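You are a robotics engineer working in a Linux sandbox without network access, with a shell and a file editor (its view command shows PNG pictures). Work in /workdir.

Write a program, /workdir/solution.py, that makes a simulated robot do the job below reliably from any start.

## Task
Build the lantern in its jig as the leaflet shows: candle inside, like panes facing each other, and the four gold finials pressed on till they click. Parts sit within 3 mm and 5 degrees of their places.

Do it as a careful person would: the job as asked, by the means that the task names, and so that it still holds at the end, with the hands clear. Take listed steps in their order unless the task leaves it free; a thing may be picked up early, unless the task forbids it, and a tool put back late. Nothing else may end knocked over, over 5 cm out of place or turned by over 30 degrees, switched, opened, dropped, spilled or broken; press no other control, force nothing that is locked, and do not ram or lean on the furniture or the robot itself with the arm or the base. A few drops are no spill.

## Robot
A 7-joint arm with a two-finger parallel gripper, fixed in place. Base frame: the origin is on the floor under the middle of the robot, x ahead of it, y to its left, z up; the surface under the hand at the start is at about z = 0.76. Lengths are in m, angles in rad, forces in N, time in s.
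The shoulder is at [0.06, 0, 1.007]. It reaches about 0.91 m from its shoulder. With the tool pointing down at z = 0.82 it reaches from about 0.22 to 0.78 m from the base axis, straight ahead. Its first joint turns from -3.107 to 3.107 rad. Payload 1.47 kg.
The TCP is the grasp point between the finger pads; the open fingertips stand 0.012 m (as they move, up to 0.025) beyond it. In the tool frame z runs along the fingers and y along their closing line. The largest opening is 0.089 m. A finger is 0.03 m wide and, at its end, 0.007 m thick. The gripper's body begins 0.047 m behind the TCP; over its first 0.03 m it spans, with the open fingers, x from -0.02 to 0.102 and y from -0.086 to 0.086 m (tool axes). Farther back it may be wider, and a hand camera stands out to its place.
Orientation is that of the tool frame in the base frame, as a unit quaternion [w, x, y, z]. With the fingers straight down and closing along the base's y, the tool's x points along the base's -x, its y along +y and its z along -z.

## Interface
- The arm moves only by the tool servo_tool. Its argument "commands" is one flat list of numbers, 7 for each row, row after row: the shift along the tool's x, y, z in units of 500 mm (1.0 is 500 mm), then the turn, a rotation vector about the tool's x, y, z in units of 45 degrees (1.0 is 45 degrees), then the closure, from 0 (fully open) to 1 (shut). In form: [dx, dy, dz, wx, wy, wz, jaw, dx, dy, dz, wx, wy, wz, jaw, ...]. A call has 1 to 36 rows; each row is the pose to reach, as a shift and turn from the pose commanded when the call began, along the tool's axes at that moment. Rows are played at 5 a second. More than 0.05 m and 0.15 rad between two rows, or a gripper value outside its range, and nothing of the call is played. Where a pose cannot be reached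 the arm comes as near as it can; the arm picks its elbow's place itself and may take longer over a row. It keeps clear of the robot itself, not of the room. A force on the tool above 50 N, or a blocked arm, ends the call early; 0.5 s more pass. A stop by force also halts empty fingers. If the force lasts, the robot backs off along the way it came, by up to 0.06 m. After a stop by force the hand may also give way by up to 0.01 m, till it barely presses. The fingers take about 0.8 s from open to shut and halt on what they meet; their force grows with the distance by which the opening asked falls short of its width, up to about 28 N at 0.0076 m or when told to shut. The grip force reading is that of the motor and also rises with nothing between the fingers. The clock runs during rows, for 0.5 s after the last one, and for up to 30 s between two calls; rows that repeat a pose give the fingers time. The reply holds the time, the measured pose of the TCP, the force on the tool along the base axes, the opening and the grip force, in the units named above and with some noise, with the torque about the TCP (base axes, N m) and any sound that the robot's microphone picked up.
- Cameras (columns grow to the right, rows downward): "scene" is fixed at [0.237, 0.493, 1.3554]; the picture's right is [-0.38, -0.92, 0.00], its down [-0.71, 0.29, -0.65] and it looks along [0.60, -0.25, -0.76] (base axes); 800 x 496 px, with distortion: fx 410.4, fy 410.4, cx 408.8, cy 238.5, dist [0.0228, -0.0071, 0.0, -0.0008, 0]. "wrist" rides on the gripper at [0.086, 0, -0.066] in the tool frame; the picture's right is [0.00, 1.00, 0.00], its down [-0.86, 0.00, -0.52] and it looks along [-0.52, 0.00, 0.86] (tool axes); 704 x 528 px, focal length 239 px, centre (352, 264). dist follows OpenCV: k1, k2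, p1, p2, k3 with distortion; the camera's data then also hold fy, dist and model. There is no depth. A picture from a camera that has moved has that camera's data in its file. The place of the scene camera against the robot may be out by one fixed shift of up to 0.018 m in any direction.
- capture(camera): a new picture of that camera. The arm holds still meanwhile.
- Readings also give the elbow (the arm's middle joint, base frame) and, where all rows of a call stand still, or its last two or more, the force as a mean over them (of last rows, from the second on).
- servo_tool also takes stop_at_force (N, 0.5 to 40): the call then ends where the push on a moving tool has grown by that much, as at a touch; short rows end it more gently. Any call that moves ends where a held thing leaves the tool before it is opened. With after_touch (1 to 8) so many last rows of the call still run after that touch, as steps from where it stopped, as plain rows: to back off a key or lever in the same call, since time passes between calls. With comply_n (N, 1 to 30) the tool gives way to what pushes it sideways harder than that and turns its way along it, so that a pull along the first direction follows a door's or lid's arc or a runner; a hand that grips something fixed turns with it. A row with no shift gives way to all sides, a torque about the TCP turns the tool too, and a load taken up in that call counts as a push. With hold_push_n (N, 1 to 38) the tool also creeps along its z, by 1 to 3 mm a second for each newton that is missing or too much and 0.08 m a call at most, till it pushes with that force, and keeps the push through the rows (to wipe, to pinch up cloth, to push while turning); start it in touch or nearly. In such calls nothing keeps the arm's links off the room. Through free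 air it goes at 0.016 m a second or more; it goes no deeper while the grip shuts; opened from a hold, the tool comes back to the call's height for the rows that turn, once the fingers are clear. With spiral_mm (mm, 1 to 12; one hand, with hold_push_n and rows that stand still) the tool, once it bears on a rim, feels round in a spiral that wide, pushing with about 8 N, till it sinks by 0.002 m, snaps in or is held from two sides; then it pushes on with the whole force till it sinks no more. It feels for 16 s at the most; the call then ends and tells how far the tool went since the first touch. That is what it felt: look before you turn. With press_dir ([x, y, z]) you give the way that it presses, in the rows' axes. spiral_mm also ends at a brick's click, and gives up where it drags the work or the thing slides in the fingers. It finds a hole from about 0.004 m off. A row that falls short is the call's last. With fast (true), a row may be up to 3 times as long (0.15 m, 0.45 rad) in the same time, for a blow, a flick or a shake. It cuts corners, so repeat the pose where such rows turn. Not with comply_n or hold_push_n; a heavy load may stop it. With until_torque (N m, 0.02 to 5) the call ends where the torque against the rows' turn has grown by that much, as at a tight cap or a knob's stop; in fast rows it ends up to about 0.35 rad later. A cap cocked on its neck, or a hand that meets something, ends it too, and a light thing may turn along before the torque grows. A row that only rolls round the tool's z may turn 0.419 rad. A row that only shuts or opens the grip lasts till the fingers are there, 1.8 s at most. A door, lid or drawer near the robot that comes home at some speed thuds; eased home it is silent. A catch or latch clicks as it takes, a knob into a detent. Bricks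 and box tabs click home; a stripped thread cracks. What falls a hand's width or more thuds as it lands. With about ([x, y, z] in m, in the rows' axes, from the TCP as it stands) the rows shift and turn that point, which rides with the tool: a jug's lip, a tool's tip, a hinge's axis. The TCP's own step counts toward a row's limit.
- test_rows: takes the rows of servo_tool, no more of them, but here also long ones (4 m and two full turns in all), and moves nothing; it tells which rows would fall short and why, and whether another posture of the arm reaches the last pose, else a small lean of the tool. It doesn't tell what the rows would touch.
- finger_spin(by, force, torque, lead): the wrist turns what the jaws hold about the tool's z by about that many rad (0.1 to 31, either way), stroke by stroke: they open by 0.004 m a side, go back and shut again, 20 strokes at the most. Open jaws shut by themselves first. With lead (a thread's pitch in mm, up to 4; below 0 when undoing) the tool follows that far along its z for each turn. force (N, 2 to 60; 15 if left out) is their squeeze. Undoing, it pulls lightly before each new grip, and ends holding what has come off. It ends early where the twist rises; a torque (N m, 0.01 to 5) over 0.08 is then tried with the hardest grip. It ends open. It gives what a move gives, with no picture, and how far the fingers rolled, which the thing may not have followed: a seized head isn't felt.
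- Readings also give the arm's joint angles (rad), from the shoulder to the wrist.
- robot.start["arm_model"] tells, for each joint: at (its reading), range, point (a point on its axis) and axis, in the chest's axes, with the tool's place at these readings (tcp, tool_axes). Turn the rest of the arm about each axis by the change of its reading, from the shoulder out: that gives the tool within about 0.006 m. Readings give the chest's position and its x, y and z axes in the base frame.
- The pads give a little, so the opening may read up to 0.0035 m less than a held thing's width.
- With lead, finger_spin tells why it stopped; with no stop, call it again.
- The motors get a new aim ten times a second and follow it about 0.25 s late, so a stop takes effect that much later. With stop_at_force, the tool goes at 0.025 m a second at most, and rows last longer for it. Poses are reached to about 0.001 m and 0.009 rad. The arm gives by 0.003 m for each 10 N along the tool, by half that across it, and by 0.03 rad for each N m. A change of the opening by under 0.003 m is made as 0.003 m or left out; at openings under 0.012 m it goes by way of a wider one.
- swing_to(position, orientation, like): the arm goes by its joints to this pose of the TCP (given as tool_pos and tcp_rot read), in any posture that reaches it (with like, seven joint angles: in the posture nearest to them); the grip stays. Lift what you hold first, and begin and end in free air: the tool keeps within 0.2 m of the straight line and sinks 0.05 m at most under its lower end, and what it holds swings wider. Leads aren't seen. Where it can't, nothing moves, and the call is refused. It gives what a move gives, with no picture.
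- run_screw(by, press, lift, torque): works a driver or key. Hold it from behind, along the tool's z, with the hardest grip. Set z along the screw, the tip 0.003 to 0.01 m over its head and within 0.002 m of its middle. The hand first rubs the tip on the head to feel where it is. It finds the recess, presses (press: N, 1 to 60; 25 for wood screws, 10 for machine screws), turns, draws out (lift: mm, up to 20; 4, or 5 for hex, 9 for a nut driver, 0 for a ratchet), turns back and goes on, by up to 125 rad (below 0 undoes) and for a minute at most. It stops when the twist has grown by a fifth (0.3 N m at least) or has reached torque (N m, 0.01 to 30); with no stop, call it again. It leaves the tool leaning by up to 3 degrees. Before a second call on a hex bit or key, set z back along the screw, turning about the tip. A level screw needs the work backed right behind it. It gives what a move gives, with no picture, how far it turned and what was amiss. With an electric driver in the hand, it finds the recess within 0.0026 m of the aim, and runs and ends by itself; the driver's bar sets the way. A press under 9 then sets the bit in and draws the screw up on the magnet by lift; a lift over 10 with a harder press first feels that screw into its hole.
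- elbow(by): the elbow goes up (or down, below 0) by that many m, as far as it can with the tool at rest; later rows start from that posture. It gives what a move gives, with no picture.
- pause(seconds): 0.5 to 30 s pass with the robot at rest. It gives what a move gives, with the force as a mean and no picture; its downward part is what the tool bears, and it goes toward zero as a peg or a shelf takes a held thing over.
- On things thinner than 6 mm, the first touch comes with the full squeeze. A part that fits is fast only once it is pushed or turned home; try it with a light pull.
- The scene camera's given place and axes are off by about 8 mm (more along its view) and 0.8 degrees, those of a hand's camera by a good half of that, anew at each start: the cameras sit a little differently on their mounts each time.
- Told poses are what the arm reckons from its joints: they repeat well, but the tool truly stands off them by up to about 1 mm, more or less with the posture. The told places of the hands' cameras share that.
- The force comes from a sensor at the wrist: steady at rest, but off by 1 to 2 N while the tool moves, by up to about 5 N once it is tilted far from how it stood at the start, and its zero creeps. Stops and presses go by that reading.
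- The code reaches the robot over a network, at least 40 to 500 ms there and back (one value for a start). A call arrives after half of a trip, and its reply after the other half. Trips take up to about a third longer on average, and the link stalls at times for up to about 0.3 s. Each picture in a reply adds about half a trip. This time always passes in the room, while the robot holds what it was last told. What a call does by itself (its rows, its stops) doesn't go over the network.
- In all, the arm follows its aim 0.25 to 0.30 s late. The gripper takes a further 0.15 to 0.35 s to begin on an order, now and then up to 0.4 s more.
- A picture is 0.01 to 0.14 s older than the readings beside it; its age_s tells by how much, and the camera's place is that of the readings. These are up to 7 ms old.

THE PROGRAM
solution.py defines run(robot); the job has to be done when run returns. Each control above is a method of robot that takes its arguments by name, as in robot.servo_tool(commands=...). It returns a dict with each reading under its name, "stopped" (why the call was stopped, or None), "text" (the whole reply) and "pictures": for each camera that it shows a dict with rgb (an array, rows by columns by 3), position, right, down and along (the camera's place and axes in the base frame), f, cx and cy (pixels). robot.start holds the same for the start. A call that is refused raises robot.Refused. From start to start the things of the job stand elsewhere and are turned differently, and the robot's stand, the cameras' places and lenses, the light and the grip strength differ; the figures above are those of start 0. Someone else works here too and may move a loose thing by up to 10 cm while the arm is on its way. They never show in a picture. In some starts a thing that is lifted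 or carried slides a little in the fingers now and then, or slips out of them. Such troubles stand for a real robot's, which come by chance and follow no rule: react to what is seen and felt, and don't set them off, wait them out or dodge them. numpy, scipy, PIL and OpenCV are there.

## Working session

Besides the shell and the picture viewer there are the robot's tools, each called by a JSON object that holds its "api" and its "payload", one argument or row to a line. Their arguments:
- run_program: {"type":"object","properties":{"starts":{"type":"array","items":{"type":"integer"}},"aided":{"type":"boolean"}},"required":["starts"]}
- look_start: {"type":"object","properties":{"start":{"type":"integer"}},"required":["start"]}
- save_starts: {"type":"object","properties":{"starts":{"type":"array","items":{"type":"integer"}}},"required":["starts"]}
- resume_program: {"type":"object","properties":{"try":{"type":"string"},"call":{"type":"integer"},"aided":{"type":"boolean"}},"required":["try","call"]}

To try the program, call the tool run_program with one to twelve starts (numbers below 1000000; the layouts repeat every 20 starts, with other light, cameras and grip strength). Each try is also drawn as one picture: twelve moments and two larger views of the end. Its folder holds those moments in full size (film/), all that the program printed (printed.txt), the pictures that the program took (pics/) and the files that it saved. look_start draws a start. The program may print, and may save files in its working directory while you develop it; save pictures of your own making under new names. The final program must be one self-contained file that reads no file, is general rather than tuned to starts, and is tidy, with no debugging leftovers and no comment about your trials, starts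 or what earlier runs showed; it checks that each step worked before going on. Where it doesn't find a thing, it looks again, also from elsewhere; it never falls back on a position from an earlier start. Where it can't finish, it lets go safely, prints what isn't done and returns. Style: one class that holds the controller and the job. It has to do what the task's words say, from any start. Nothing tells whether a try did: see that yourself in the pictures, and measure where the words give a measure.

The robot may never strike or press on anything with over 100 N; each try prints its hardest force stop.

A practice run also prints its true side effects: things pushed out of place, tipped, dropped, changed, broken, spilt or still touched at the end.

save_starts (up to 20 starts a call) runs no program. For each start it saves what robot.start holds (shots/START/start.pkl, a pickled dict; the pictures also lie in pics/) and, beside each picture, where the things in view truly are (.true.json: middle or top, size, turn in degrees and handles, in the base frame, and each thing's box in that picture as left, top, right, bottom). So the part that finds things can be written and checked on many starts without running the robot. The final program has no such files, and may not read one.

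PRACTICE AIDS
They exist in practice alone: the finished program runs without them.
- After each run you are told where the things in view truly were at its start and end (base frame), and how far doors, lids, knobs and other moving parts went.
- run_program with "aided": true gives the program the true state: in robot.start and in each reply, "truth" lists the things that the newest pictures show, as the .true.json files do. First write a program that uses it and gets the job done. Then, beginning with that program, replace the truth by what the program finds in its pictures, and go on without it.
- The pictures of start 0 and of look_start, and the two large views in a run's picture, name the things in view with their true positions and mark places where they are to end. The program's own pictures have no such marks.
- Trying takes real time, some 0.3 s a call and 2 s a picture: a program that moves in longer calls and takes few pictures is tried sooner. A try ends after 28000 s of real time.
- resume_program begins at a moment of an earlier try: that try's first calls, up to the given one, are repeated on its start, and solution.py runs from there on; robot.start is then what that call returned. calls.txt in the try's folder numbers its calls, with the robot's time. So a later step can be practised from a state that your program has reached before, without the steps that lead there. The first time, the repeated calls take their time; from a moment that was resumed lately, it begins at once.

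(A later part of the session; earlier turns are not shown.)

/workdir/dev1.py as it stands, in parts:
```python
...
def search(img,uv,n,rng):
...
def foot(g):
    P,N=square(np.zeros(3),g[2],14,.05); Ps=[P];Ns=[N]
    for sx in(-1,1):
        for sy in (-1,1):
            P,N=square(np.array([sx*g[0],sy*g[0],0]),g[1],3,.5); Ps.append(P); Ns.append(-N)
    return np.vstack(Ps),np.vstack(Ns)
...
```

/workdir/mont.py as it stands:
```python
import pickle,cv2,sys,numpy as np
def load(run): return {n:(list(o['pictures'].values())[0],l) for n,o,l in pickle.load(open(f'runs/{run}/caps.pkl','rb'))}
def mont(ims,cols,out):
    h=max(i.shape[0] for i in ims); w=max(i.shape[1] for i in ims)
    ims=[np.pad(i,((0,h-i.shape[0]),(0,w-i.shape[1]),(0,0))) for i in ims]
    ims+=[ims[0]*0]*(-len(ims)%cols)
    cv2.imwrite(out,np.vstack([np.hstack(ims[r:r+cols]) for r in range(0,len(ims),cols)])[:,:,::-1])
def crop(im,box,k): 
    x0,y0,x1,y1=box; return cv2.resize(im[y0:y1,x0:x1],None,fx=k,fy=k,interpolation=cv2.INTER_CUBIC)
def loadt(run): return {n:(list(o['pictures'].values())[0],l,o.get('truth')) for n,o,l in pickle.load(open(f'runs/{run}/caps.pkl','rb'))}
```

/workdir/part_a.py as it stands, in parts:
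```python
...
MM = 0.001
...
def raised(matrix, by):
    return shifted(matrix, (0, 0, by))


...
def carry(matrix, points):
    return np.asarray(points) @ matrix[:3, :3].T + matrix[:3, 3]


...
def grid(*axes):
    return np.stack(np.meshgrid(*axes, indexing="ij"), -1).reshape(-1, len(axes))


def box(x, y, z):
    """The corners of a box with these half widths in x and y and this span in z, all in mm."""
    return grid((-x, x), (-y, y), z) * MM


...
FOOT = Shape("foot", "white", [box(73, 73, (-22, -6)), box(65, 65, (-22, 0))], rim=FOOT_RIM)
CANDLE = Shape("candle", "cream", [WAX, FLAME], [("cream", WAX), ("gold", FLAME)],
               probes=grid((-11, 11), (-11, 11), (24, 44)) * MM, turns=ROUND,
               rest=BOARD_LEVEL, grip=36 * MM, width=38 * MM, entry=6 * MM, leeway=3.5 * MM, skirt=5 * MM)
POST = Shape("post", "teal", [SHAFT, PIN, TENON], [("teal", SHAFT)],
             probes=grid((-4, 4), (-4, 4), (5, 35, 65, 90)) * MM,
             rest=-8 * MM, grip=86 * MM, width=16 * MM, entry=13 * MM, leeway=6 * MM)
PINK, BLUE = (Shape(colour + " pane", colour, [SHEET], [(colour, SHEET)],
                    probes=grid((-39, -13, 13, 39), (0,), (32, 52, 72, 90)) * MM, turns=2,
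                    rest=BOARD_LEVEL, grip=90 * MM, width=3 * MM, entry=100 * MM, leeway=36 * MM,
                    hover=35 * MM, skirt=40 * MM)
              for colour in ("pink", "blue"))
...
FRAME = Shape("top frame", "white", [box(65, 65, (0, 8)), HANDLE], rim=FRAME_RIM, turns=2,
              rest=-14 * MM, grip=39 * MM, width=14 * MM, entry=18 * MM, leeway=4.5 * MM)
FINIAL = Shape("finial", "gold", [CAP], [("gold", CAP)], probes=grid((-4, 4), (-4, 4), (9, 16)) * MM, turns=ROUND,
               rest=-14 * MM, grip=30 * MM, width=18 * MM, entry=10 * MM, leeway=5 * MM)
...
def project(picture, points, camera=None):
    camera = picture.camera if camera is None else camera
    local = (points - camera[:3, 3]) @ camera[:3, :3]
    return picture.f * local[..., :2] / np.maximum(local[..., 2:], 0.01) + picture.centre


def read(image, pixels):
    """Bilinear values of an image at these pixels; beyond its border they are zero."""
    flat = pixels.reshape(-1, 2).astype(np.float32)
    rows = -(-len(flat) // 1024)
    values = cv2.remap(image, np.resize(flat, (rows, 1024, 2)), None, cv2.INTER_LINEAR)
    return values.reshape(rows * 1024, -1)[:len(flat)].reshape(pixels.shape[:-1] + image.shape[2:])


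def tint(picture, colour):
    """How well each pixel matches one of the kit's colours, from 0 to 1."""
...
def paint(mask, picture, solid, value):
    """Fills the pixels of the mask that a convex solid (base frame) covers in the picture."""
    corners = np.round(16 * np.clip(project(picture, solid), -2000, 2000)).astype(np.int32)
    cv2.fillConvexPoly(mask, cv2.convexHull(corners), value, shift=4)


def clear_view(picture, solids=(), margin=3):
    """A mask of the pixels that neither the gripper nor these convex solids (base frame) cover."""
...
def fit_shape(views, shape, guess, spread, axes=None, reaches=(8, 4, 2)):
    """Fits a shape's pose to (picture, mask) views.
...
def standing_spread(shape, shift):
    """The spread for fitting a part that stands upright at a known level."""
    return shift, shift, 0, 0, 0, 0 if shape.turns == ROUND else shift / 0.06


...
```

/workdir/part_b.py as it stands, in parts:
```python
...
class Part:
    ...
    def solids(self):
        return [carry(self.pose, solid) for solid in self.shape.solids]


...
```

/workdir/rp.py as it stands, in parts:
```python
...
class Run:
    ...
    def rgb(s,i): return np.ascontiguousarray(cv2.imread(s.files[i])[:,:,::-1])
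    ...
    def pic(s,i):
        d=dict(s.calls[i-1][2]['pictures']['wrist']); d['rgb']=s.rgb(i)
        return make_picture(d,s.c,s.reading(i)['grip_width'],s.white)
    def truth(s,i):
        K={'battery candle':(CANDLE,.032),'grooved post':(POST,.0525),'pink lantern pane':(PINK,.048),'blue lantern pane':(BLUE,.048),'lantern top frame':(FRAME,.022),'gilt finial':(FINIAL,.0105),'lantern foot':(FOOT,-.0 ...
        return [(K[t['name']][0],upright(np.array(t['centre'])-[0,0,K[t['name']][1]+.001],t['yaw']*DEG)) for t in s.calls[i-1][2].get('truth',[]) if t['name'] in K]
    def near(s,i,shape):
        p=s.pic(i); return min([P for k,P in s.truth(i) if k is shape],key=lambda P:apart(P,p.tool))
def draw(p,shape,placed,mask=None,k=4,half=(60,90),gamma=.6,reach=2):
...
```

View /workdir/v/p42.png

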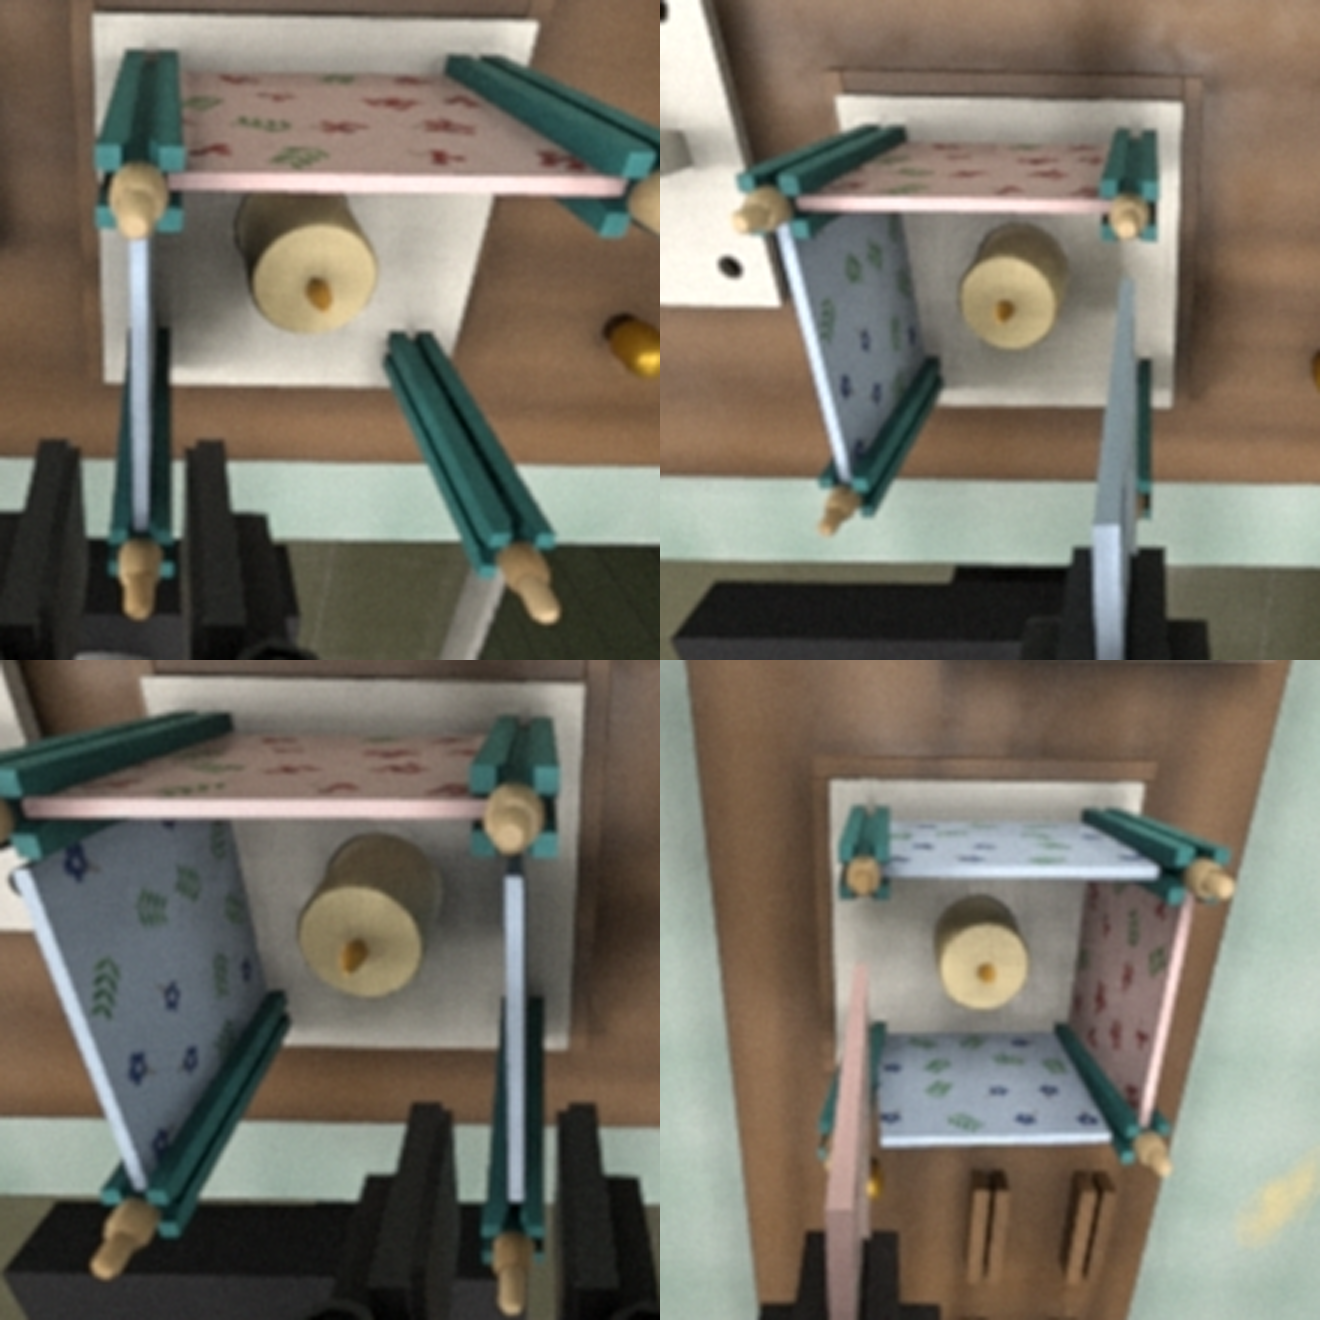

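```bash
cd /workdir && cat mkds2.py t14.py; ls runs | tr '\n' ' '; ls *.pkl; df -h . | tail -1
```

```text
from rp import *
import glob
SH={s.name:s for s in (CANDLE,POST,PINK,BLUE,FRAME,FINIAL)}
OFF={'candle': .032, 'post': .0525, 'pink pane': .048, 'blue pane': .048, 'top frame': .022, 'finial': .0105}
def pack(p): return dict(rgb=p.rgb.astype(np.float16),told=p.told,camera=p.camera,tool=p.tool,f=p.f,centre=p.centre,opening=p.opening,white=p.white)
for batch in sys.argv[1:]:
  DS=[]
  for d in sorted(glob.glob(f'runs/{batch}_start*')):
    n=d.split('/')[1]; L=open(d+'/log.txt').read().split('\n')
    if not any('====' in l for l in L): continue
    r=Run(n); dz=r.foot[2,3]-.821
    for l in L:
        if '====' in l: k=SH[l.split('==== ')[1].split(' lean')[0]]; seen=0
        m=re.search(r'p(\d+)\] (measure|watch_load|shows)',l)
        if not m or 'ERR' not in l: continue
        i=int(m[1]); p=r.pic(i)
        ref=p.tool[:3,3]-(0,0,k.grip+(0 if m[2]=='watch_load' else .065))
        P=raised(min([Q for kk,Q in r.truth(i) if kk is k],key=lambda Q:np.linalg.norm(Q[:3,3]-ref)),dz)
        if m[2]=='watch_load':
            seen+=1
            if seen>2: continue
            turns=[P@upright((0,0,0),a*2*np.pi/k.turns) for a in range(k.turns)]
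            P=upright(P[:3,3],heading(p.tool))
        DS.append((n,i,m[2],k.name,pack(p),P))
  pickle.dump(DS,open(f'ds{batch}.pkl','wb')); print(len(DS))
from part_a import *
import part_a,pickle,sys
np.set_printoptions(linewidth=220,suppress=True,precision=2)
SH={s.name:s for s in (CANDLE,POST,PINK,BLUE,FRAME,FINIAL)}
def unpack(d):
    p=SimpleNamespace(**d); p.rgb=p.rgb.astype(np.float32); p.tints={}; return p
def data(batch,stage,name):
    return [(n,i,SH[k],unpack(p),P) for n,i,st,k,p,P in pickle.load(open(f'ds{batch}.pkl','rb')) if st==stage and name in k]
def evaluate(D,shape=None,label=''):
    rng=np.random.default_rng(0); E=[];S=[]
    for n,i,k,p,P in D:
        k=shape or k; G=shifted(P,[*rng.normal(0,.0015,2),0]); v=[(p,clear_view(p))]
        f=fit_shape(v,k,G,standing_spread(k,4*MM)); E.append(((f.pose-P)[:3,3]@upright((0,0,0),heading(p.tool))[:3,:3])[:2]*1e3); S.append(f.share)
    E=np.array(E); print(f'{label:28s} mean',E.mean(0),'sd',E.std(0),'max',np.abs(E).max(0),'share',np.array([np.min(S),np.mean(S)]))
if __name__=='__main__':
    D=data('011','measure','finial'); evaluate(D,None,'now')
    for r in (9,8.6,8.3):
        for z0 in (0,1.5):
            for top in (21.5,21):
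                c=lathe((r-.8,z0),(r,z0+1),(r,14.5),(r-.7,17.2),(r-2.6,top-2),(3.2,top-.5),(.5,top))
                evaluate(D,Shape('f','gold',[c],[('gold',c)],turns=ROUND),f'r{r} z{z0} top{top}')
    for name in ('post','candle','frame','pane'): evaluate(data('011','measure',name),None,name)
002_start1 003_start1 004_start1 005_start0 006_start0 007_start0 008_start1 008_start10 008_start11 008_start17 008_start2 008_start3 009_start1 009_start10 010_start1 010_start10 011_start10 011_start21 011_start22 011_start23 011_start24 011_start25 011_start26 011_start33 012_start22 012_start27 012_start28 012_start29 012_start31 012_start32 012_start34 012_start35 012_start36 012_start37 012_start38 012_start39 013_start40 013_start41 013_start42 013_start43 013_start44 013_start45 013_start46 013_start47 013_start48 013_start49 013_start50 013_start51 ds.pkl
ds011.pkl
/dev/vda        252G  5.9G   76G   8% /
```

```bash
cd /workdir && cat > mkcol.py <<'E'
from rp import *
import glob
def pack(p): return dict(rgb=np.round(p.rgb).astype(np.uint8),told=p.told,camera=p.camera,tool=p.tool,f=p.f,centre=p.centre,opening=p.opening,white=p.white)
out=[]
for d in sorted(glob.glob('runs/01[123]_start*')):
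    n=d.split('/')[1]
    try: r=Run(n)
    except Exception as e: print(n,e); continue
    if r.share<.7 or len(r.caps)<13: print('skip',n); continue
    tr={}
    for i in r.caps[8:12]:
        for k,P in r.truth(i): tr[(k.name,tuple(np.round(P[:2,3],2)))]=(k.name,raised(P,r.foot[2,3]-.821))
    out.append(dict(name=n,foot=r.foot,white=r.white,cal=[pack(r.pic(i)) for i in r.caps[1:8]],sur=[pack(r.pic(i)) for i in r.caps[8:12]],truth=list(tr.values())))
pickle.dump(out,open('col.pkl','wb')); print(len(out))
E
time python mkcol.py
cat > t15.py <<'E'
from part_a import *
import pickle
np.set_printoptions(linewidth=220,suppress=True,precision=2)
SH={s.name:s for s in (CANDLE,POST,PINK,BLUE,FRAME,FINIAL,FOOT)}
def unpack(d):
    p=SimpleNamespace(**d); p.rgb=p.rgb.astype(np.float32); p.tints={}; return p
def ch(v): v=v+2; return np.stack([np.log(v[...,0]/v[...,1]),np.log(v[...,2]/v[...,1])],-1)
COL=pickle.load(open('col.pkl','rb'))
def samples(R,name):
    out=[]
    for d in R['sur']:
        p=unpack(d)
        for k,P in R['truth']:
            if k!=name: continue
            m=np.zeros(p.rgb.shape[:2],np.uint8); s=SH[k].solids[0]; s=s[:, :]*1; 
            if 'pane' in k: s=box(43,1.5,(40,96))
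            paint(m,p,carry(P,s),1); m=cv2.erode(m,np.ones((5,5),np.uint8))
            out.append(p.rgb[m>0])
    return np.vstack(out)
if __name__=='__main__':
  for R in COL:
    ps=[unpack(d) for d in R['cal']]
    spots=carry(R['foot'],np.vstack([grid(np.linspace(-.08,.08,17),(-.095,.095),(-.022,)),grid((-.095,.095),np.linspace(-.08,.08,17),(-.022,))]))
    b=np.vstack([read(p.rgb,project(p,spots))[read(clear_view(p),project(p,spots))>.5] for p in ps]); board=np.median(b,0)
    w=R['white']
    print(R['name'][4:],w.round(),'w',ch(w),'board',board.round(),'b-w',ch(board)-ch(w),'| pink-w',np.median(ch(samples(R,'pink pane')),0)-ch(w),'blue-w',np.median(ch(samples(R,'blue pane')),0)-ch(w),'| pink-b',np.median(ch(samples(R,'pink pane')),0)-ch(board),'blue-b',np.median(ch(samples(R,'blue pane')),0)-ch(board))
E
python t15.py
```

```text
32
start10 [228. 213. 194.] w [ 0.07 -0.09] board [126.  95.  71.] b-w [ 0.21 -0.2 ] | pink-w [ 0.19 -0.01] blue-w [-0.07  0.12] | pink-b [-0.01  0.2 ] blue-b [-0.28  0.32]
start21 [205. 207. 189.] w [-0.01 -0.09] board [114.  93.  69.] b-w [ 0.21 -0.2 ] | pink-w [ 0.19 -0.  ] blue-w [-0.08  0.12] | pink-b [-0.02  0.2 ] blue-b [-0.28  0.32]
start22 [212. 205. 180.] w [ 0.04 -0.13] board [121.  95.  69.] b-w [ 0.2  -0.19] | pink-w [0.15 0.01] blue-w [-0.08  0.12] | pink-b [-0.05  0.2 ] blue-b [-0.28  0.31]
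start23 [210. 208. 193.] w [ 0.01 -0.07] board [114.  92.  70.] b-w [ 0.2 -0.2] | pink-w [0.19 0.01] blue-w [-0.08  0.12] | pink-b [-0.02  0.2 ] blue-b [-0.28  0.32]
start24 [192. 190. 179.] w [ 0.01 -0.06] board [109.  89.  69.] b-w [ 0.19 -0.19] | pink-w [ 0.19 -0.  ] blue-w [-0.08  0.12] | pink-b [-0.    0.19] blue-b [-0.27  0.31]
start25 [235. 218. 189.] w [ 0.07 -0.14] board [130.  98.  70.] b-w [ 0.2  -0.19] | pink-w [ 0.19 -0.  ] blue-w [-0.08  0.12] | pink-b [-0.01  0.19] blue-b [-0.28  0.31]
start26 [231. 222. 202.] w [ 0.04 -0.1 ] board [127.  98.  73.] b-w [ 0.21 -0.2 ] | pink-w [ 0.19 -0.01] blue-w [-0.08  0.12] | pink-b [-0.02  0.19] blue-b [-0.29  0.32]
start33 [207. 208. 197.] w [-0.01 -0.06] board [115.  95.  73.] b-w [ 0.2 -0.2] | pink-w [0.18 0.01] blue-w [-0.08  0.13] | pink-b [-0.01  0.21] blue-b [-0.28  0.33]
start22 [211. 204. 180.] w [ 0.04 -0.12] board [120.  95.  68.] b-w [ 0.2  -0.19] | pink-w [ 0.19 -0.01] blue-w [-0.08  0.12] | pink-b [-0.01  0.19] blue-b [-0.28  0.31]
start27 [222. 218. 201.] w [ 0.02 -0.08] board [125. 100.  75.] b-w [ 0.2 -0.2] | pink-w [ 0.19 -0.  ] blue-w [-0.07  0.12] | pink-b [-0.01  0.2 ] blue-b [-0.27  0.31]
start28 [229. 223. 202.] w [ 0.03 -0.1 ] board [124.  99.  75.] b-w [ 0.19 -0.18] | pink-w [ 0.19 -0.  ] blue-w [-0.07  0.12] | pink-b [0.   0.17] blue-b [-0.26  0.29]
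start29 [223. 222. 205.] w [ 0.01 -0.08] board [121.  99.  75.] b-w [ 0.2  -0.19] | pink-w [ 0.19 -0.01] blue-w [-0.08  0.12] | pink-b [-0.01  0.18] blue-b [-0.27  0.31]
start31 [205. 200. 184.] w [ 0.02 -0.08] board [114.  90.  68.] b-w [ 0.21 -0.19] | pink-w [0.19 0.01] blue-w [-0.08  0.13] | pink-b [-0.03  0.2 ] blue-b [-0.29  0.32]
start32 [215. 199. 179.] w [ 0.08 -0.1 ] board [119.  88.  64.] b-w [ 0.21 -0.21] | pink-w [ 0.19 -0.  ] blue-w [-0.07  0.12] | pink-b [-0.02  0.2 ] blue-b [-0.28  0.33]
start34 [204. 192. 172.] w [ 0.06 -0.11] board [118.  89.  65.] b-w [ 0.21 -0.19] | pink-w [ 0.19 -0.01] blue-w [-0.07  0.12] | pink-b [-0.02  0.18] blue-b [-0.29  0.31]
start35 [213. 204. 187.] w [ 0.04 -0.09] board [119.  92.  70.] b-w [ 0.21 -0.18] | pink-w [ 0.19 -0.  ] blue-w [-0.08  0.12] | pink-b [-0.02  0.18] blue-b [-0.29  0.31]
start36 [225. 230. 215.] w [-0.02 -0.06] board [127. 107.  81.] b-w [ 0.19 -0.2 ] | pink-w [0.18 0.  ] blue-w [-0.08  0.12] | pink-b [-0.01  0.2 ] blue-b [-0.27  0.32]
start37 [216. 213. 194.] w [ 0.02 -0.09] board [118.  94.  70.] b-w [ 0.21 -0.2 ] | pink-w [ 0.19 -0.  ] blue-w [-0.08  0.13] | pink-b [-0.02  0.19] blue-b [-0.29  0.32]
start38 [222. 215. 201.] w [ 0.03 -0.06] board [122.  97.  74.] b-w [ 0.19 -0.2 ] | pink-w [ 0.18 -0.  ] blue-w [-0.08  0.11] | pink-b [-0.01  0.2 ] blue-b [-0.27  0.31]
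start39 [220. 214. 196.] w [ 0.03 -0.09] board [120.  96.  71.] b-w [ 0.2  -0.21] | pink-w [0.18 0.01] blue-w [-0.08  0.13] | pink-b [-0.02  0.21] blue-b [-0.28  0.34]
start40 [207. 207. 191.] w [-0.   -0.08] board [111.  91.  69.] b-w [ 0.2  -0.19] | pink-w [0.19 0.  ] blue-w [-0.08  0.13] | pink-b [-0.01  0.19] blue-b [-0.28  0.31]
start41 [196. 192. 180.] w [ 0.02 -0.06] board [109.  86.  67.] b-w [ 0.21 -0.19] | pink-w [ 0.18 -0.  ] blue-w [-0.08  0.12] | pink-b [-0.02  0.18] blue-b [-0.29  0.3 ]
start42 [231. 224. 210.] w [ 0.03 -0.07] board [126. 100.  76.] b-w [ 0.2 -0.2] | pink-w [ 0.19 -0.  ] blue-w [-0.08  0.12] | pink-b [-0.01  0.2 ] blue-b [-0.28  0.32]
start43 [231. 224. 208.] w [ 0.03 -0.07] board [128. 100.  76.] b-w [ 0.21 -0.2 ] | pink-w [ 0.18 -0.  ] blue-w [-0.08  0.1 ] | pink-b [-0.03  0.19] blue-b [-0.29  0.3 ]
start44 [231. 231. 221.] w [-0.   -0.05] board [129. 105.  82.] b-w [ 0.2 -0.2] | pink-w [0.18 0.01] blue-w [-0.08  0.13] | pink-b [-0.01  0.21] blue-b [-0.28  0.33]
start45 [232. 228. 211.] w [ 0.02 -0.08] board [130. 105.  80.] b-w [ 0.19 -0.19] | pink-w [0.18 0.  ] blue-w [-0.08  0.12] | pink-b [-0.01  0.19] blue-b [-0.27  0.31]
start46 [195. 196. 185.] w [-0.01 -0.06] board [105.  86.  65.] b-w [ 0.2  -0.21] | pink-w [0.19 0.01] blue-w [-0.08  0.13] | pink-b [-0.01  0.21] blue-b [-0.28  0.33]
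start47 [204. 202. 194.] w [ 0.01 -0.04] board [111.  92.  73.] b-w [ 0.18 -0.18] | pink-w [0.18 0.01] blue-w [-0.08  0.12] | pink-b [0.   0.19] blue-b [-0.27  0.31]
start48 [224. 228. 217.] w [-0.01 -0.05] board [126. 106.  83.] b-w [ 0.19 -0.19] | pink-w [0.19 0.  ] blue-w [-0.08  0.12] | pink-b [0.   0.19] blue-b [-0.26  0.31]
start49 [202. 198. 181.] w [ 0.02 -0.09] board [111.  90.  67.] b-w [ 0.19 -0.2 ] | pink-w [ 0.19 -0.01] blue-w [-0.08  0.11] | pink-b [0.   0.19] blue-b [-0.27  0.31]
start50 [252. 247. 227.] w [ 0.02 -0.08] board [143. 113.  85.] b-w [ 0.21 -0.19] | pink-w [ 0.2  -0.01] blue-w [-0.06  0.11] | pink-b [-0.01  0.18] blue-b [-0.27  0.3 ]
start51 [254. 254. 252.] w [ 0.   -0.01] board [155. 124.  92.] b-w [ 0.22 -0.28] | pink-w [ 0.2  -0.09] blue-w [-0.05  0.02] | pink-b [-0.02  0.19] blue-b [-0.28  0.3 ]
real	0m38.687s
user	0m40.936s
sys	0m1.232s
```

```bash
cd /workdir && sed -n 1,17p runs/013_start50/log.txt | cut -c1-150; python - <<'E'
from rp import *
r=Run('013_start50'); p=r.pic(150)
P=r.near(150,PINK); P=raised(P,r.foot[2,3]-.821); print(P[:3,3],p.tool[:3,3])
v=[(p,clear_view(p))]
f=fit_shape(v,PINK,P,standing_spread(PINK,4*MM)); print(f.share,f.matched,(f.pose-P)[:3,3]*1e3)
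a=draw(p,PINK,P,half=(120,90),k=3,gamma=1)
t=(np.dstack([tint(p,'pink')]*3)*255).astype(np.uint8)
cv2.imwrite('v/m50.png',np.vstack([np.hstack([r.rgb(150),t]),np.hstack([a,np.zeros((540,1408-720,3),np.uint8)])])[:,:,::-1])
E
```

```text
   cam [ 0.7  2.3 -7.4] [ 0.2 -0.3 -0.2] foot [569.9 119.8 821.1] [ 0.  0. -0.] from [568. 116. 822.] [0. 0. 0.] 1.0
[33 t59 p33] survey 
     candle [-74.9 175.3 -22. ] [0. 0. 0.] ERR [ 0.   0.1 -0.9] true yaw -90.0 tilt 0
     post [-35.1 295.   -8. ] [ 0.   0.  -0.3] ERR [-0.1 -0.2 -0.4] true yaw -90.0 tilt 0
     post [ 40.2 365.6  -8. ] [ 0.   0.  -0.4] ERR [ 0.2  0.4 -0.4] true yaw -90.0 tilt 0
     post [ 40.1 294.9  -8. ] [ 0.   0.  -0.9] ERR [ 0.  -0.3 -0.4] true yaw -90.0 tilt 0
     post [-35.  365.9  -8. ] [ 0.   0.  -0.3] ERR [-0.   0.7 -0.4] true yaw -90.0 tilt 0
     pink pane [  77.8 -174.4  -22. ] [ 0.  0. 90.] ERR [-2.4  0.3 -0.9] true yaw -90.0 tilt 0
     pink pane [  17.  -266.3  -22. ] [ 0.  0. 89.] ERR [-3.2 28.4 -0.9] true yaw -90.0 tilt 0
     blue pane [  80.2 -294.4  -22. ] [ 0.  0. 90.] ERR [ 0.   0.3 -0.9] true yaw -90.0 tilt 0
     blue pane [  20.3 -174.5  -22. ] [ 0.  0. 90.] ERR [ 0.1  0.2 -0.9] true yaw -90.0 tilt 0
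     top frame [ 45.2 175.5 -14. ] [ 0.  0. 90.] ERR [ 0.1  0.2 -0.9] true yaw -90.0 tilt 0
     finial [ -50.  -201.6  -14. ] [0. 0. 0.] ERR [-0.2  0.2 -0.4] true yaw -90.0 tilt 0
     finial [ -49.9 -139.8  -14. ] [0. 0. 0.] ERR [-0.1  0.  -0.4] true yaw -90.0 tilt 0
     finial [ -50.  -263.8  -14. ] [0. 0. 0.] ERR [-0.2 -0.  -0.4] true yaw -90.0 tilt 0
     finial [ -49.9 -325.3  -14. ] [0. 0. 0.] ERR [-0.1  0.5 -0.4] true yaw -90.0 tilt 0
[33 t59 p33] plan ==== candle lean 0 pick -0 place -0
[ 0.59 -0.17  0.8 ] [ 0.57 -0.15  0.95]
0.7647058823529411 26 [ 1.3  -0.68  0.  ]
```

View /workdir/v/m50.png

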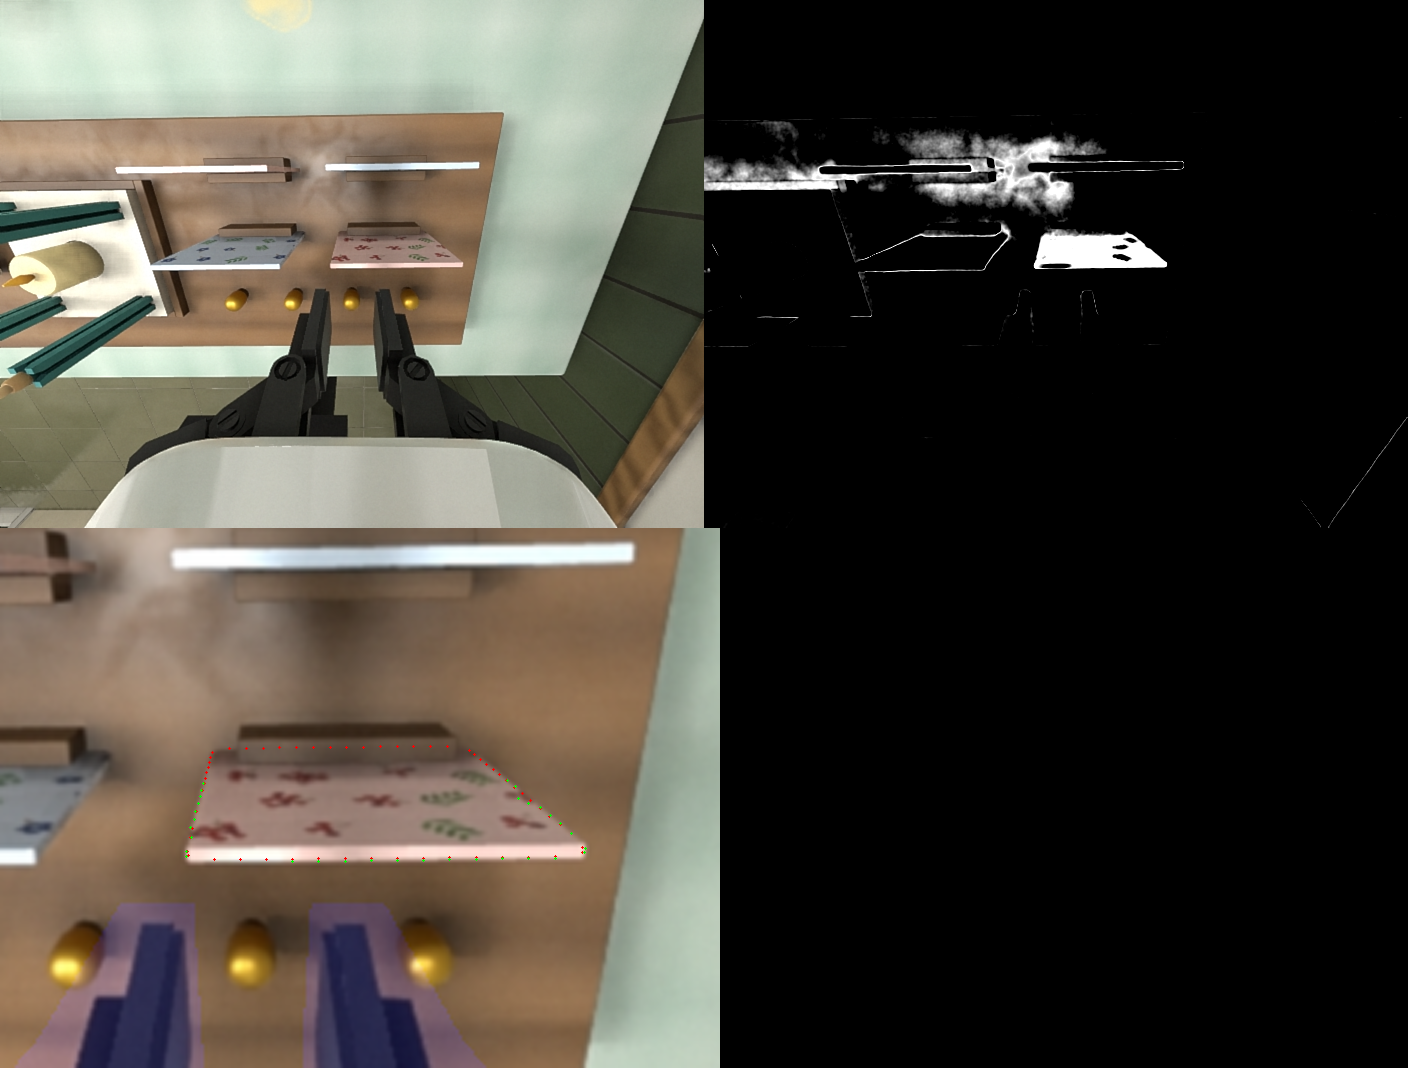

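```bash
cd /workdir && cp part_a.py part_a_v2.py && cp part_b.py part_b_v2.py && python - <<'E'
import glob,re,collections,numpy as np
S=collections.defaultdict(list)
for f in sorted(glob.glob('runs/01[23]_start*/log.txt')):
    L=open(f).read().split('\n')
    for a,b in zip(L,L[1:]):
        m=re.match(r'\s+fit (.*?) d .* n (\d+) s ([\d.]+)',a)
        if m and ('watch_load' in b or 'shows' in b): S[(b.split()[3],m[1])].append((float(m[3]),int(m[2])))
for k,v in sorted(S.items()):
    v=np.array(v); print(k,len(v),'share',np.sort(v[:,0])[:6],np.median(v[:,0]),'n',np.sort(v[:,1])[:5],np.median(v[:,1]))
import pickle
st=pickle.load(open('shots/0/start.pkl','rb'))
for j in st['arm_model']['joints'] if 'joints' in st['arm_model'] else []: print(j)
print({k:v for k,v in st['arm_model'].items() if k!='joints'})
E
cat mk.sh
```

```text
('shows', 'blue pane') 44 share [0.67 0.92 1.   1.   1.   1.  ] 1.0 n [2. 3. 3. 3. 3.] 3.0
('shows', 'candle') 24 share [0.64 0.78 0.78 0.8  0.8  0.81] 0.83 n [51. 60. 61. 61. 62.] 66.0
('shows', 'finial') 82 share [0.   0.   0.   0.79 0.81 0.82] 0.935 n [ 0.  0.  0. 30. 30.] 36.0
('shows', 'pink pane') 44 share [0.67 1.   1.   1.   1.   1.  ] 1.0 n [2. 3. 3. 3. 3.] 3.0
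('shows', 'post') 96 share [0.58 0.61 0.63 0.68 0.68 0.69] 0.79 n [34. 38. 40. 45. 46.] 55.0
('shows', 'top frame') 20 share [0.78 0.82 0.86 0.87 0.87 0.88] 0.895 n [69. 71. 71. 73. 73.] 76.0
('watch_load', 'blue pane') 113 share [0.75 0.88 0.88 0.88 0.88 0.88] 1.0 n [6. 7. 7. 7. 7.] 8.0
('watch_load', 'candle') 62 share [0.2  0.21 0.46 0.49 0.49 0.49] 0.61 n [17. 18. 36. 39. 39.] 51.0
('watch_load', 'finial') 211 share [0. 0. 0. 0. 0. 0.] 0.71 n [0. 0. 0. 0. 0.] 15.0
('watch_load', 'pink pane') 110 share [0.62 0.75 0.75 0.75 0.75 0.75] 1.0 n [5. 6. 6. 6. 6.] 8.0
('watch_load', 'post') 243 share [0.46 0.48 0.48 0.48 0.48 0.5 ] 0.59 n [12. 13. 14. 14. 14.] 20.0
('watch_load', 'top frame') 84 share [0.58 0.6  0.6  0.62 0.62 0.63] 0.82 n [45. 46. 47. 48. 48.] 65.0
{'at': [0.68853, 0.02548, 0.01798, 1.73887, -0.00035, 1.37654, -2.43473], 'range': [[-3.05433, 3.05433], [-2.02458, 2.05949], [-3.05433, 3.05433], [-0.05236, 3.15905], [-3.05433, 3.05433], [-1.65806, 3.10669], [-3.05433, 3.05433]], 'point': [[0.06, 0.0, 0.0], [0.06, 0.0, 0.0], [0.0658, 0.0047, 0.2929], [0.1057, 0.0388, 0.2916], [0.3727, 0.2667, 0.3018], [0.3727, 0.2667, 0.3018], [0.4305, 0.3161, 0.2048]], 'axis': [[0.0, 0.0, 1.0], [-0.6355, 0.7721, 0.0], [0.0196, 0.0162, 0.9997], [-0.6492, 0.7606, 0.0005], [0.7464, 0.6371, -0.1923], [-0.6492, 0.7606, 0.0], [0.0005, 0.0005, -1.0]], 'slides': [False, False, False, False, False, False, False], 'tcp': [0.4306, 0.3161, 0.055], 'tool_axes': [[-1.0, 0.0003, -0.0005], [0.0003, 1.0, 0.0005], [0.0005, 0.0005, -1.0]]}
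#!/bin/bash
cd /workdir; if [ "$1" = final ]; then cat part_a.py part_b.py > solution.py; else cat part_a.py part_b.py part_dev.py > solution.py; fi
python -m py_compile solution.py && wc -l solution.py
```

```bash
cd /workdir && python - <<'E'
import glob,re
from rp import *
bad=[]
for f in sorted(glob.glob('runs/01[23]_start*/log.txt')):
    L=open(f).read().split('\n')
    for a,b in zip(L,L[1:]):
        m=re.match(r'\s+fit (finial|candle) d .* n (\d+) s ([\d.]+)',a)
        if m and 'watch_load' in b and float(m[3])<.4: print(f[5:16],m[1],m[2],m[3],b[:130]); bad.append((f[5:16],int(re.search(r'p(\d+)\]',b)[1])))
ims=[]; R={}
for n,i in bad[::2][:12]:
    R[n]=R.get(n) or Run(n); r=R[n]
    p=r.pic(i); t=(np.dstack([tint(p,'gold')]*3)*255*(.4+.6*clear_view(p))[...,None]).astype(np.uint8)
    ims.append(np.hstack([crop(r.rgb(i),(317,280,387,370),3),crop(t,(317,280,387,370),3)]))
while len(ims)%3: ims.append(ims[0]*0)
cv2.imwrite('v/fh.png',np.vstack([np.hstack(ims[k:k+3]) for k in range(0,len(ims),3)])[:,:,::-1])
E
```

```text
012_start29 finial 8 0.38 [289 t622 p289] watch_load slide 2 [ 0.8  1.  32.9] [-0.2 -0.  -0. ] ERR [ 1.  -0.5 -1.3] true yaw -90.0 tilt 0
012_start29 finial 0 0.00 [382 t797 p382] watch_load slide 0 [-0.2  0.2 30.4] [-0. -0.  0.] ERR [ 1.1 -0.  -2.8] true yaw -90.0 tilt 1
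012_start29 finial 0 0.00 [384 t799 p384] watch_load slide 0 [-0.2  0.2 30.4] [-0. -0.  0.] ERR [ 0.8 -0.1 -2.6] true yaw -91.0 tilt 1
012_start31 finial 7 0.33 [369 t783 p369] watch_load slide 1 [-0.4 -0.7 31.1] [0.1 0.  0. ] ERR [ 0.8  0.7 -2.2] true yaw -90.0 tilt 0
012_start32 finial 7 0.33 [289 t552 p289] watch_load slide 1 [-0.7 -0.9 30.7] [0.1 0.  0. ] ERR [-0.9  0.4 -2.3] true yaw -90.0 tilt 0
012_start34 finial 0 0.00 [285 t547 p285] watch_load slide 0 [-0.2 -0.  29.7] [0. 0. 0.] ERR [ 0.3 -0.6 -3.1] true yaw -90.0 tilt 0
012_start34 finial 0 0.00 [288 t552 p288] watch_load slide 0 [-0.2 -0.  29.7] [0. 0. 0.] ERR [ 0.6 -0.3 -3.2] true yaw -90.0 tilt 0
012_start36 finial 7 0.33 [290 t541 p290] watch_load slide 1 [-0.6 -0.4 30.8] [-0.  0.  0.] ERR [-0.2 -0.6 -2.3] true yaw -90.0 tilt 1
012_start36 finial 4 0.21 [378 t684 p378] watch_load slide 0 [-0.2 -0.  29.6] [0. 0. 0.] ERR [ 0.5 -0.9 -3. ] true yaw -90.0 tilt 0
012_start36 finial 8 0.38 [381 t690 p381] watch_load slide 0 [-0.2 -1.3 29.6] [ 0.2 -0.   0. ] ERR [ 1.1  0.8 -2.9] true yaw -90.0 tilt 0
012_start36 finial 8 0.38 [383 t691 p383] watch_load slide 0 [-0.2 -1.5 29.6] [ 0.1 -0.  -0. ] ERR [ 0.5  1.4 -2.9] true yaw -90.0 tilt 0
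012_start37 finial 5 0.21 [348 t697 p348] watch_load slide 1 [-0.2 -0.1 30.9] [ 0.1 -0.  -0. ] ERR [ 0.5 -0.5 -2.3] true yaw -90.0 tilt 0
012_start39 finial 8 0.38 [286 t652 p286] watch_load slide 1 [-0.6  0.5 31.1] [-0.1 -0.  -0. ] ERR [-0.1 -0.6  0.3] true yaw -90.0 tilt 0
013_start40 finial 8 0.35 [318 t678 p318] watch_load slide 1 [-0.5 -0.8 30.9] [ 0. -0.  0.] ERR [-0.3  1.1 -1.9] true yaw -90.0 tilt 0
013_start40 finial 7 0.30 [323 t686 p323] watch_load slide 1 [-0.5 -0.8 30.9] [-0.1  0.   0. ] ERR [-0.4  0.7 -2.4] true yaw -90.0 tilt 0
013_start43 finial 7 0.30 [291 t558 p291] watch_load slide 1 [ 0.4  0.6 30.8] [ 0.1 -0.  -0. ] ERR [-0.2 -0.8 -3. ] true yaw -90.0 tilt 0
013_start43 finial 9 0.39 [381 t713 p381] watch_load slide 0 [-0.4  0.5 30.5] [ 0. -0. -0.] ERR [ 0.5 -0.7 -1.9] true yaw -90.0 tilt 0
013_start44 finial 5 0.24 [287 t575 p287] watch_load slide 1 [-0.2 -0.3 30.7] [ 0.1 -0.  -0. ] ERR [-0.1  1.1 -3.3] true yaw -90.0 tilt 0
013_start44 finial 6 0.29 [289 t576 p289] watch_load slide 1 [-0.2 -1.3 30.7] [ 0.2 -0.  -0. ] ERR [-0.2  2.  -3.8] true yaw -90.0 tilt 0
013_start44 finial 6 0.27 [321 t630 p321] watch_load slide 1 [-0.4 -1.3 31.6] [ 0.2 -0.   0. ] ERR [ 0.3  1.8 -3.2] true yaw -90.0 tilt 0
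013_start46 finial 8 0.35 [288 t596 p288] watch_load slide 1 [-0.4 -0.7 30.8] [ 0. -0. -0.] ERR [ 0.4  0.6 -2.6] true yaw -90.0 tilt 0
013_start48 candle 18 0.21 [45 t76 p45] watch_load slide 0 [ 0.2 -0.  36.4] [0. 0. 0.] ERR [ 3.   0.2 -1.9] true yaw -90.0 tilt 0
013_start48 candle 17 0.20 [49 t86 p49] watch_load slide 0 [ 0.2 -0.  36.4] [0. 0. 0.] ERR [ 2.5  0.4 -1.3] true yaw -90.0 tilt 0
013_start50 finial 2 0.10 [339 t729 p339] watch_load slide 0 [-0.1 -0.1 29.6] [-0.1 -0.   0. ] ERR [ 0.4  0.5 -2.4] true yaw -90.0 tilt 1
013_start50 finial 2 0.10 [341 t731 p341] watch_load slide 0 [-0.1 -0.1 29.6] [-0.1 -0.   0. ] ERR [-0.3  0.3 -2.8] true yaw -90.0 tilt 1
013_start50 finial 0 0.00 [412 t863 p412] watch_load slide 0 [ 0.5 -0.  29.3] [0. 0. 0.] ERR [ -4.2   0.6 -11.7] true yaw -90.0 tilt 0
013_start50 finial 0 0.00 [415 t870 p415] watch_load slide 0 [ 0.5 -0.  29.3] [0. 0. 0.] ERR [ -4.7   0.3 -12.4] true yaw -90.0 tilt 0
```

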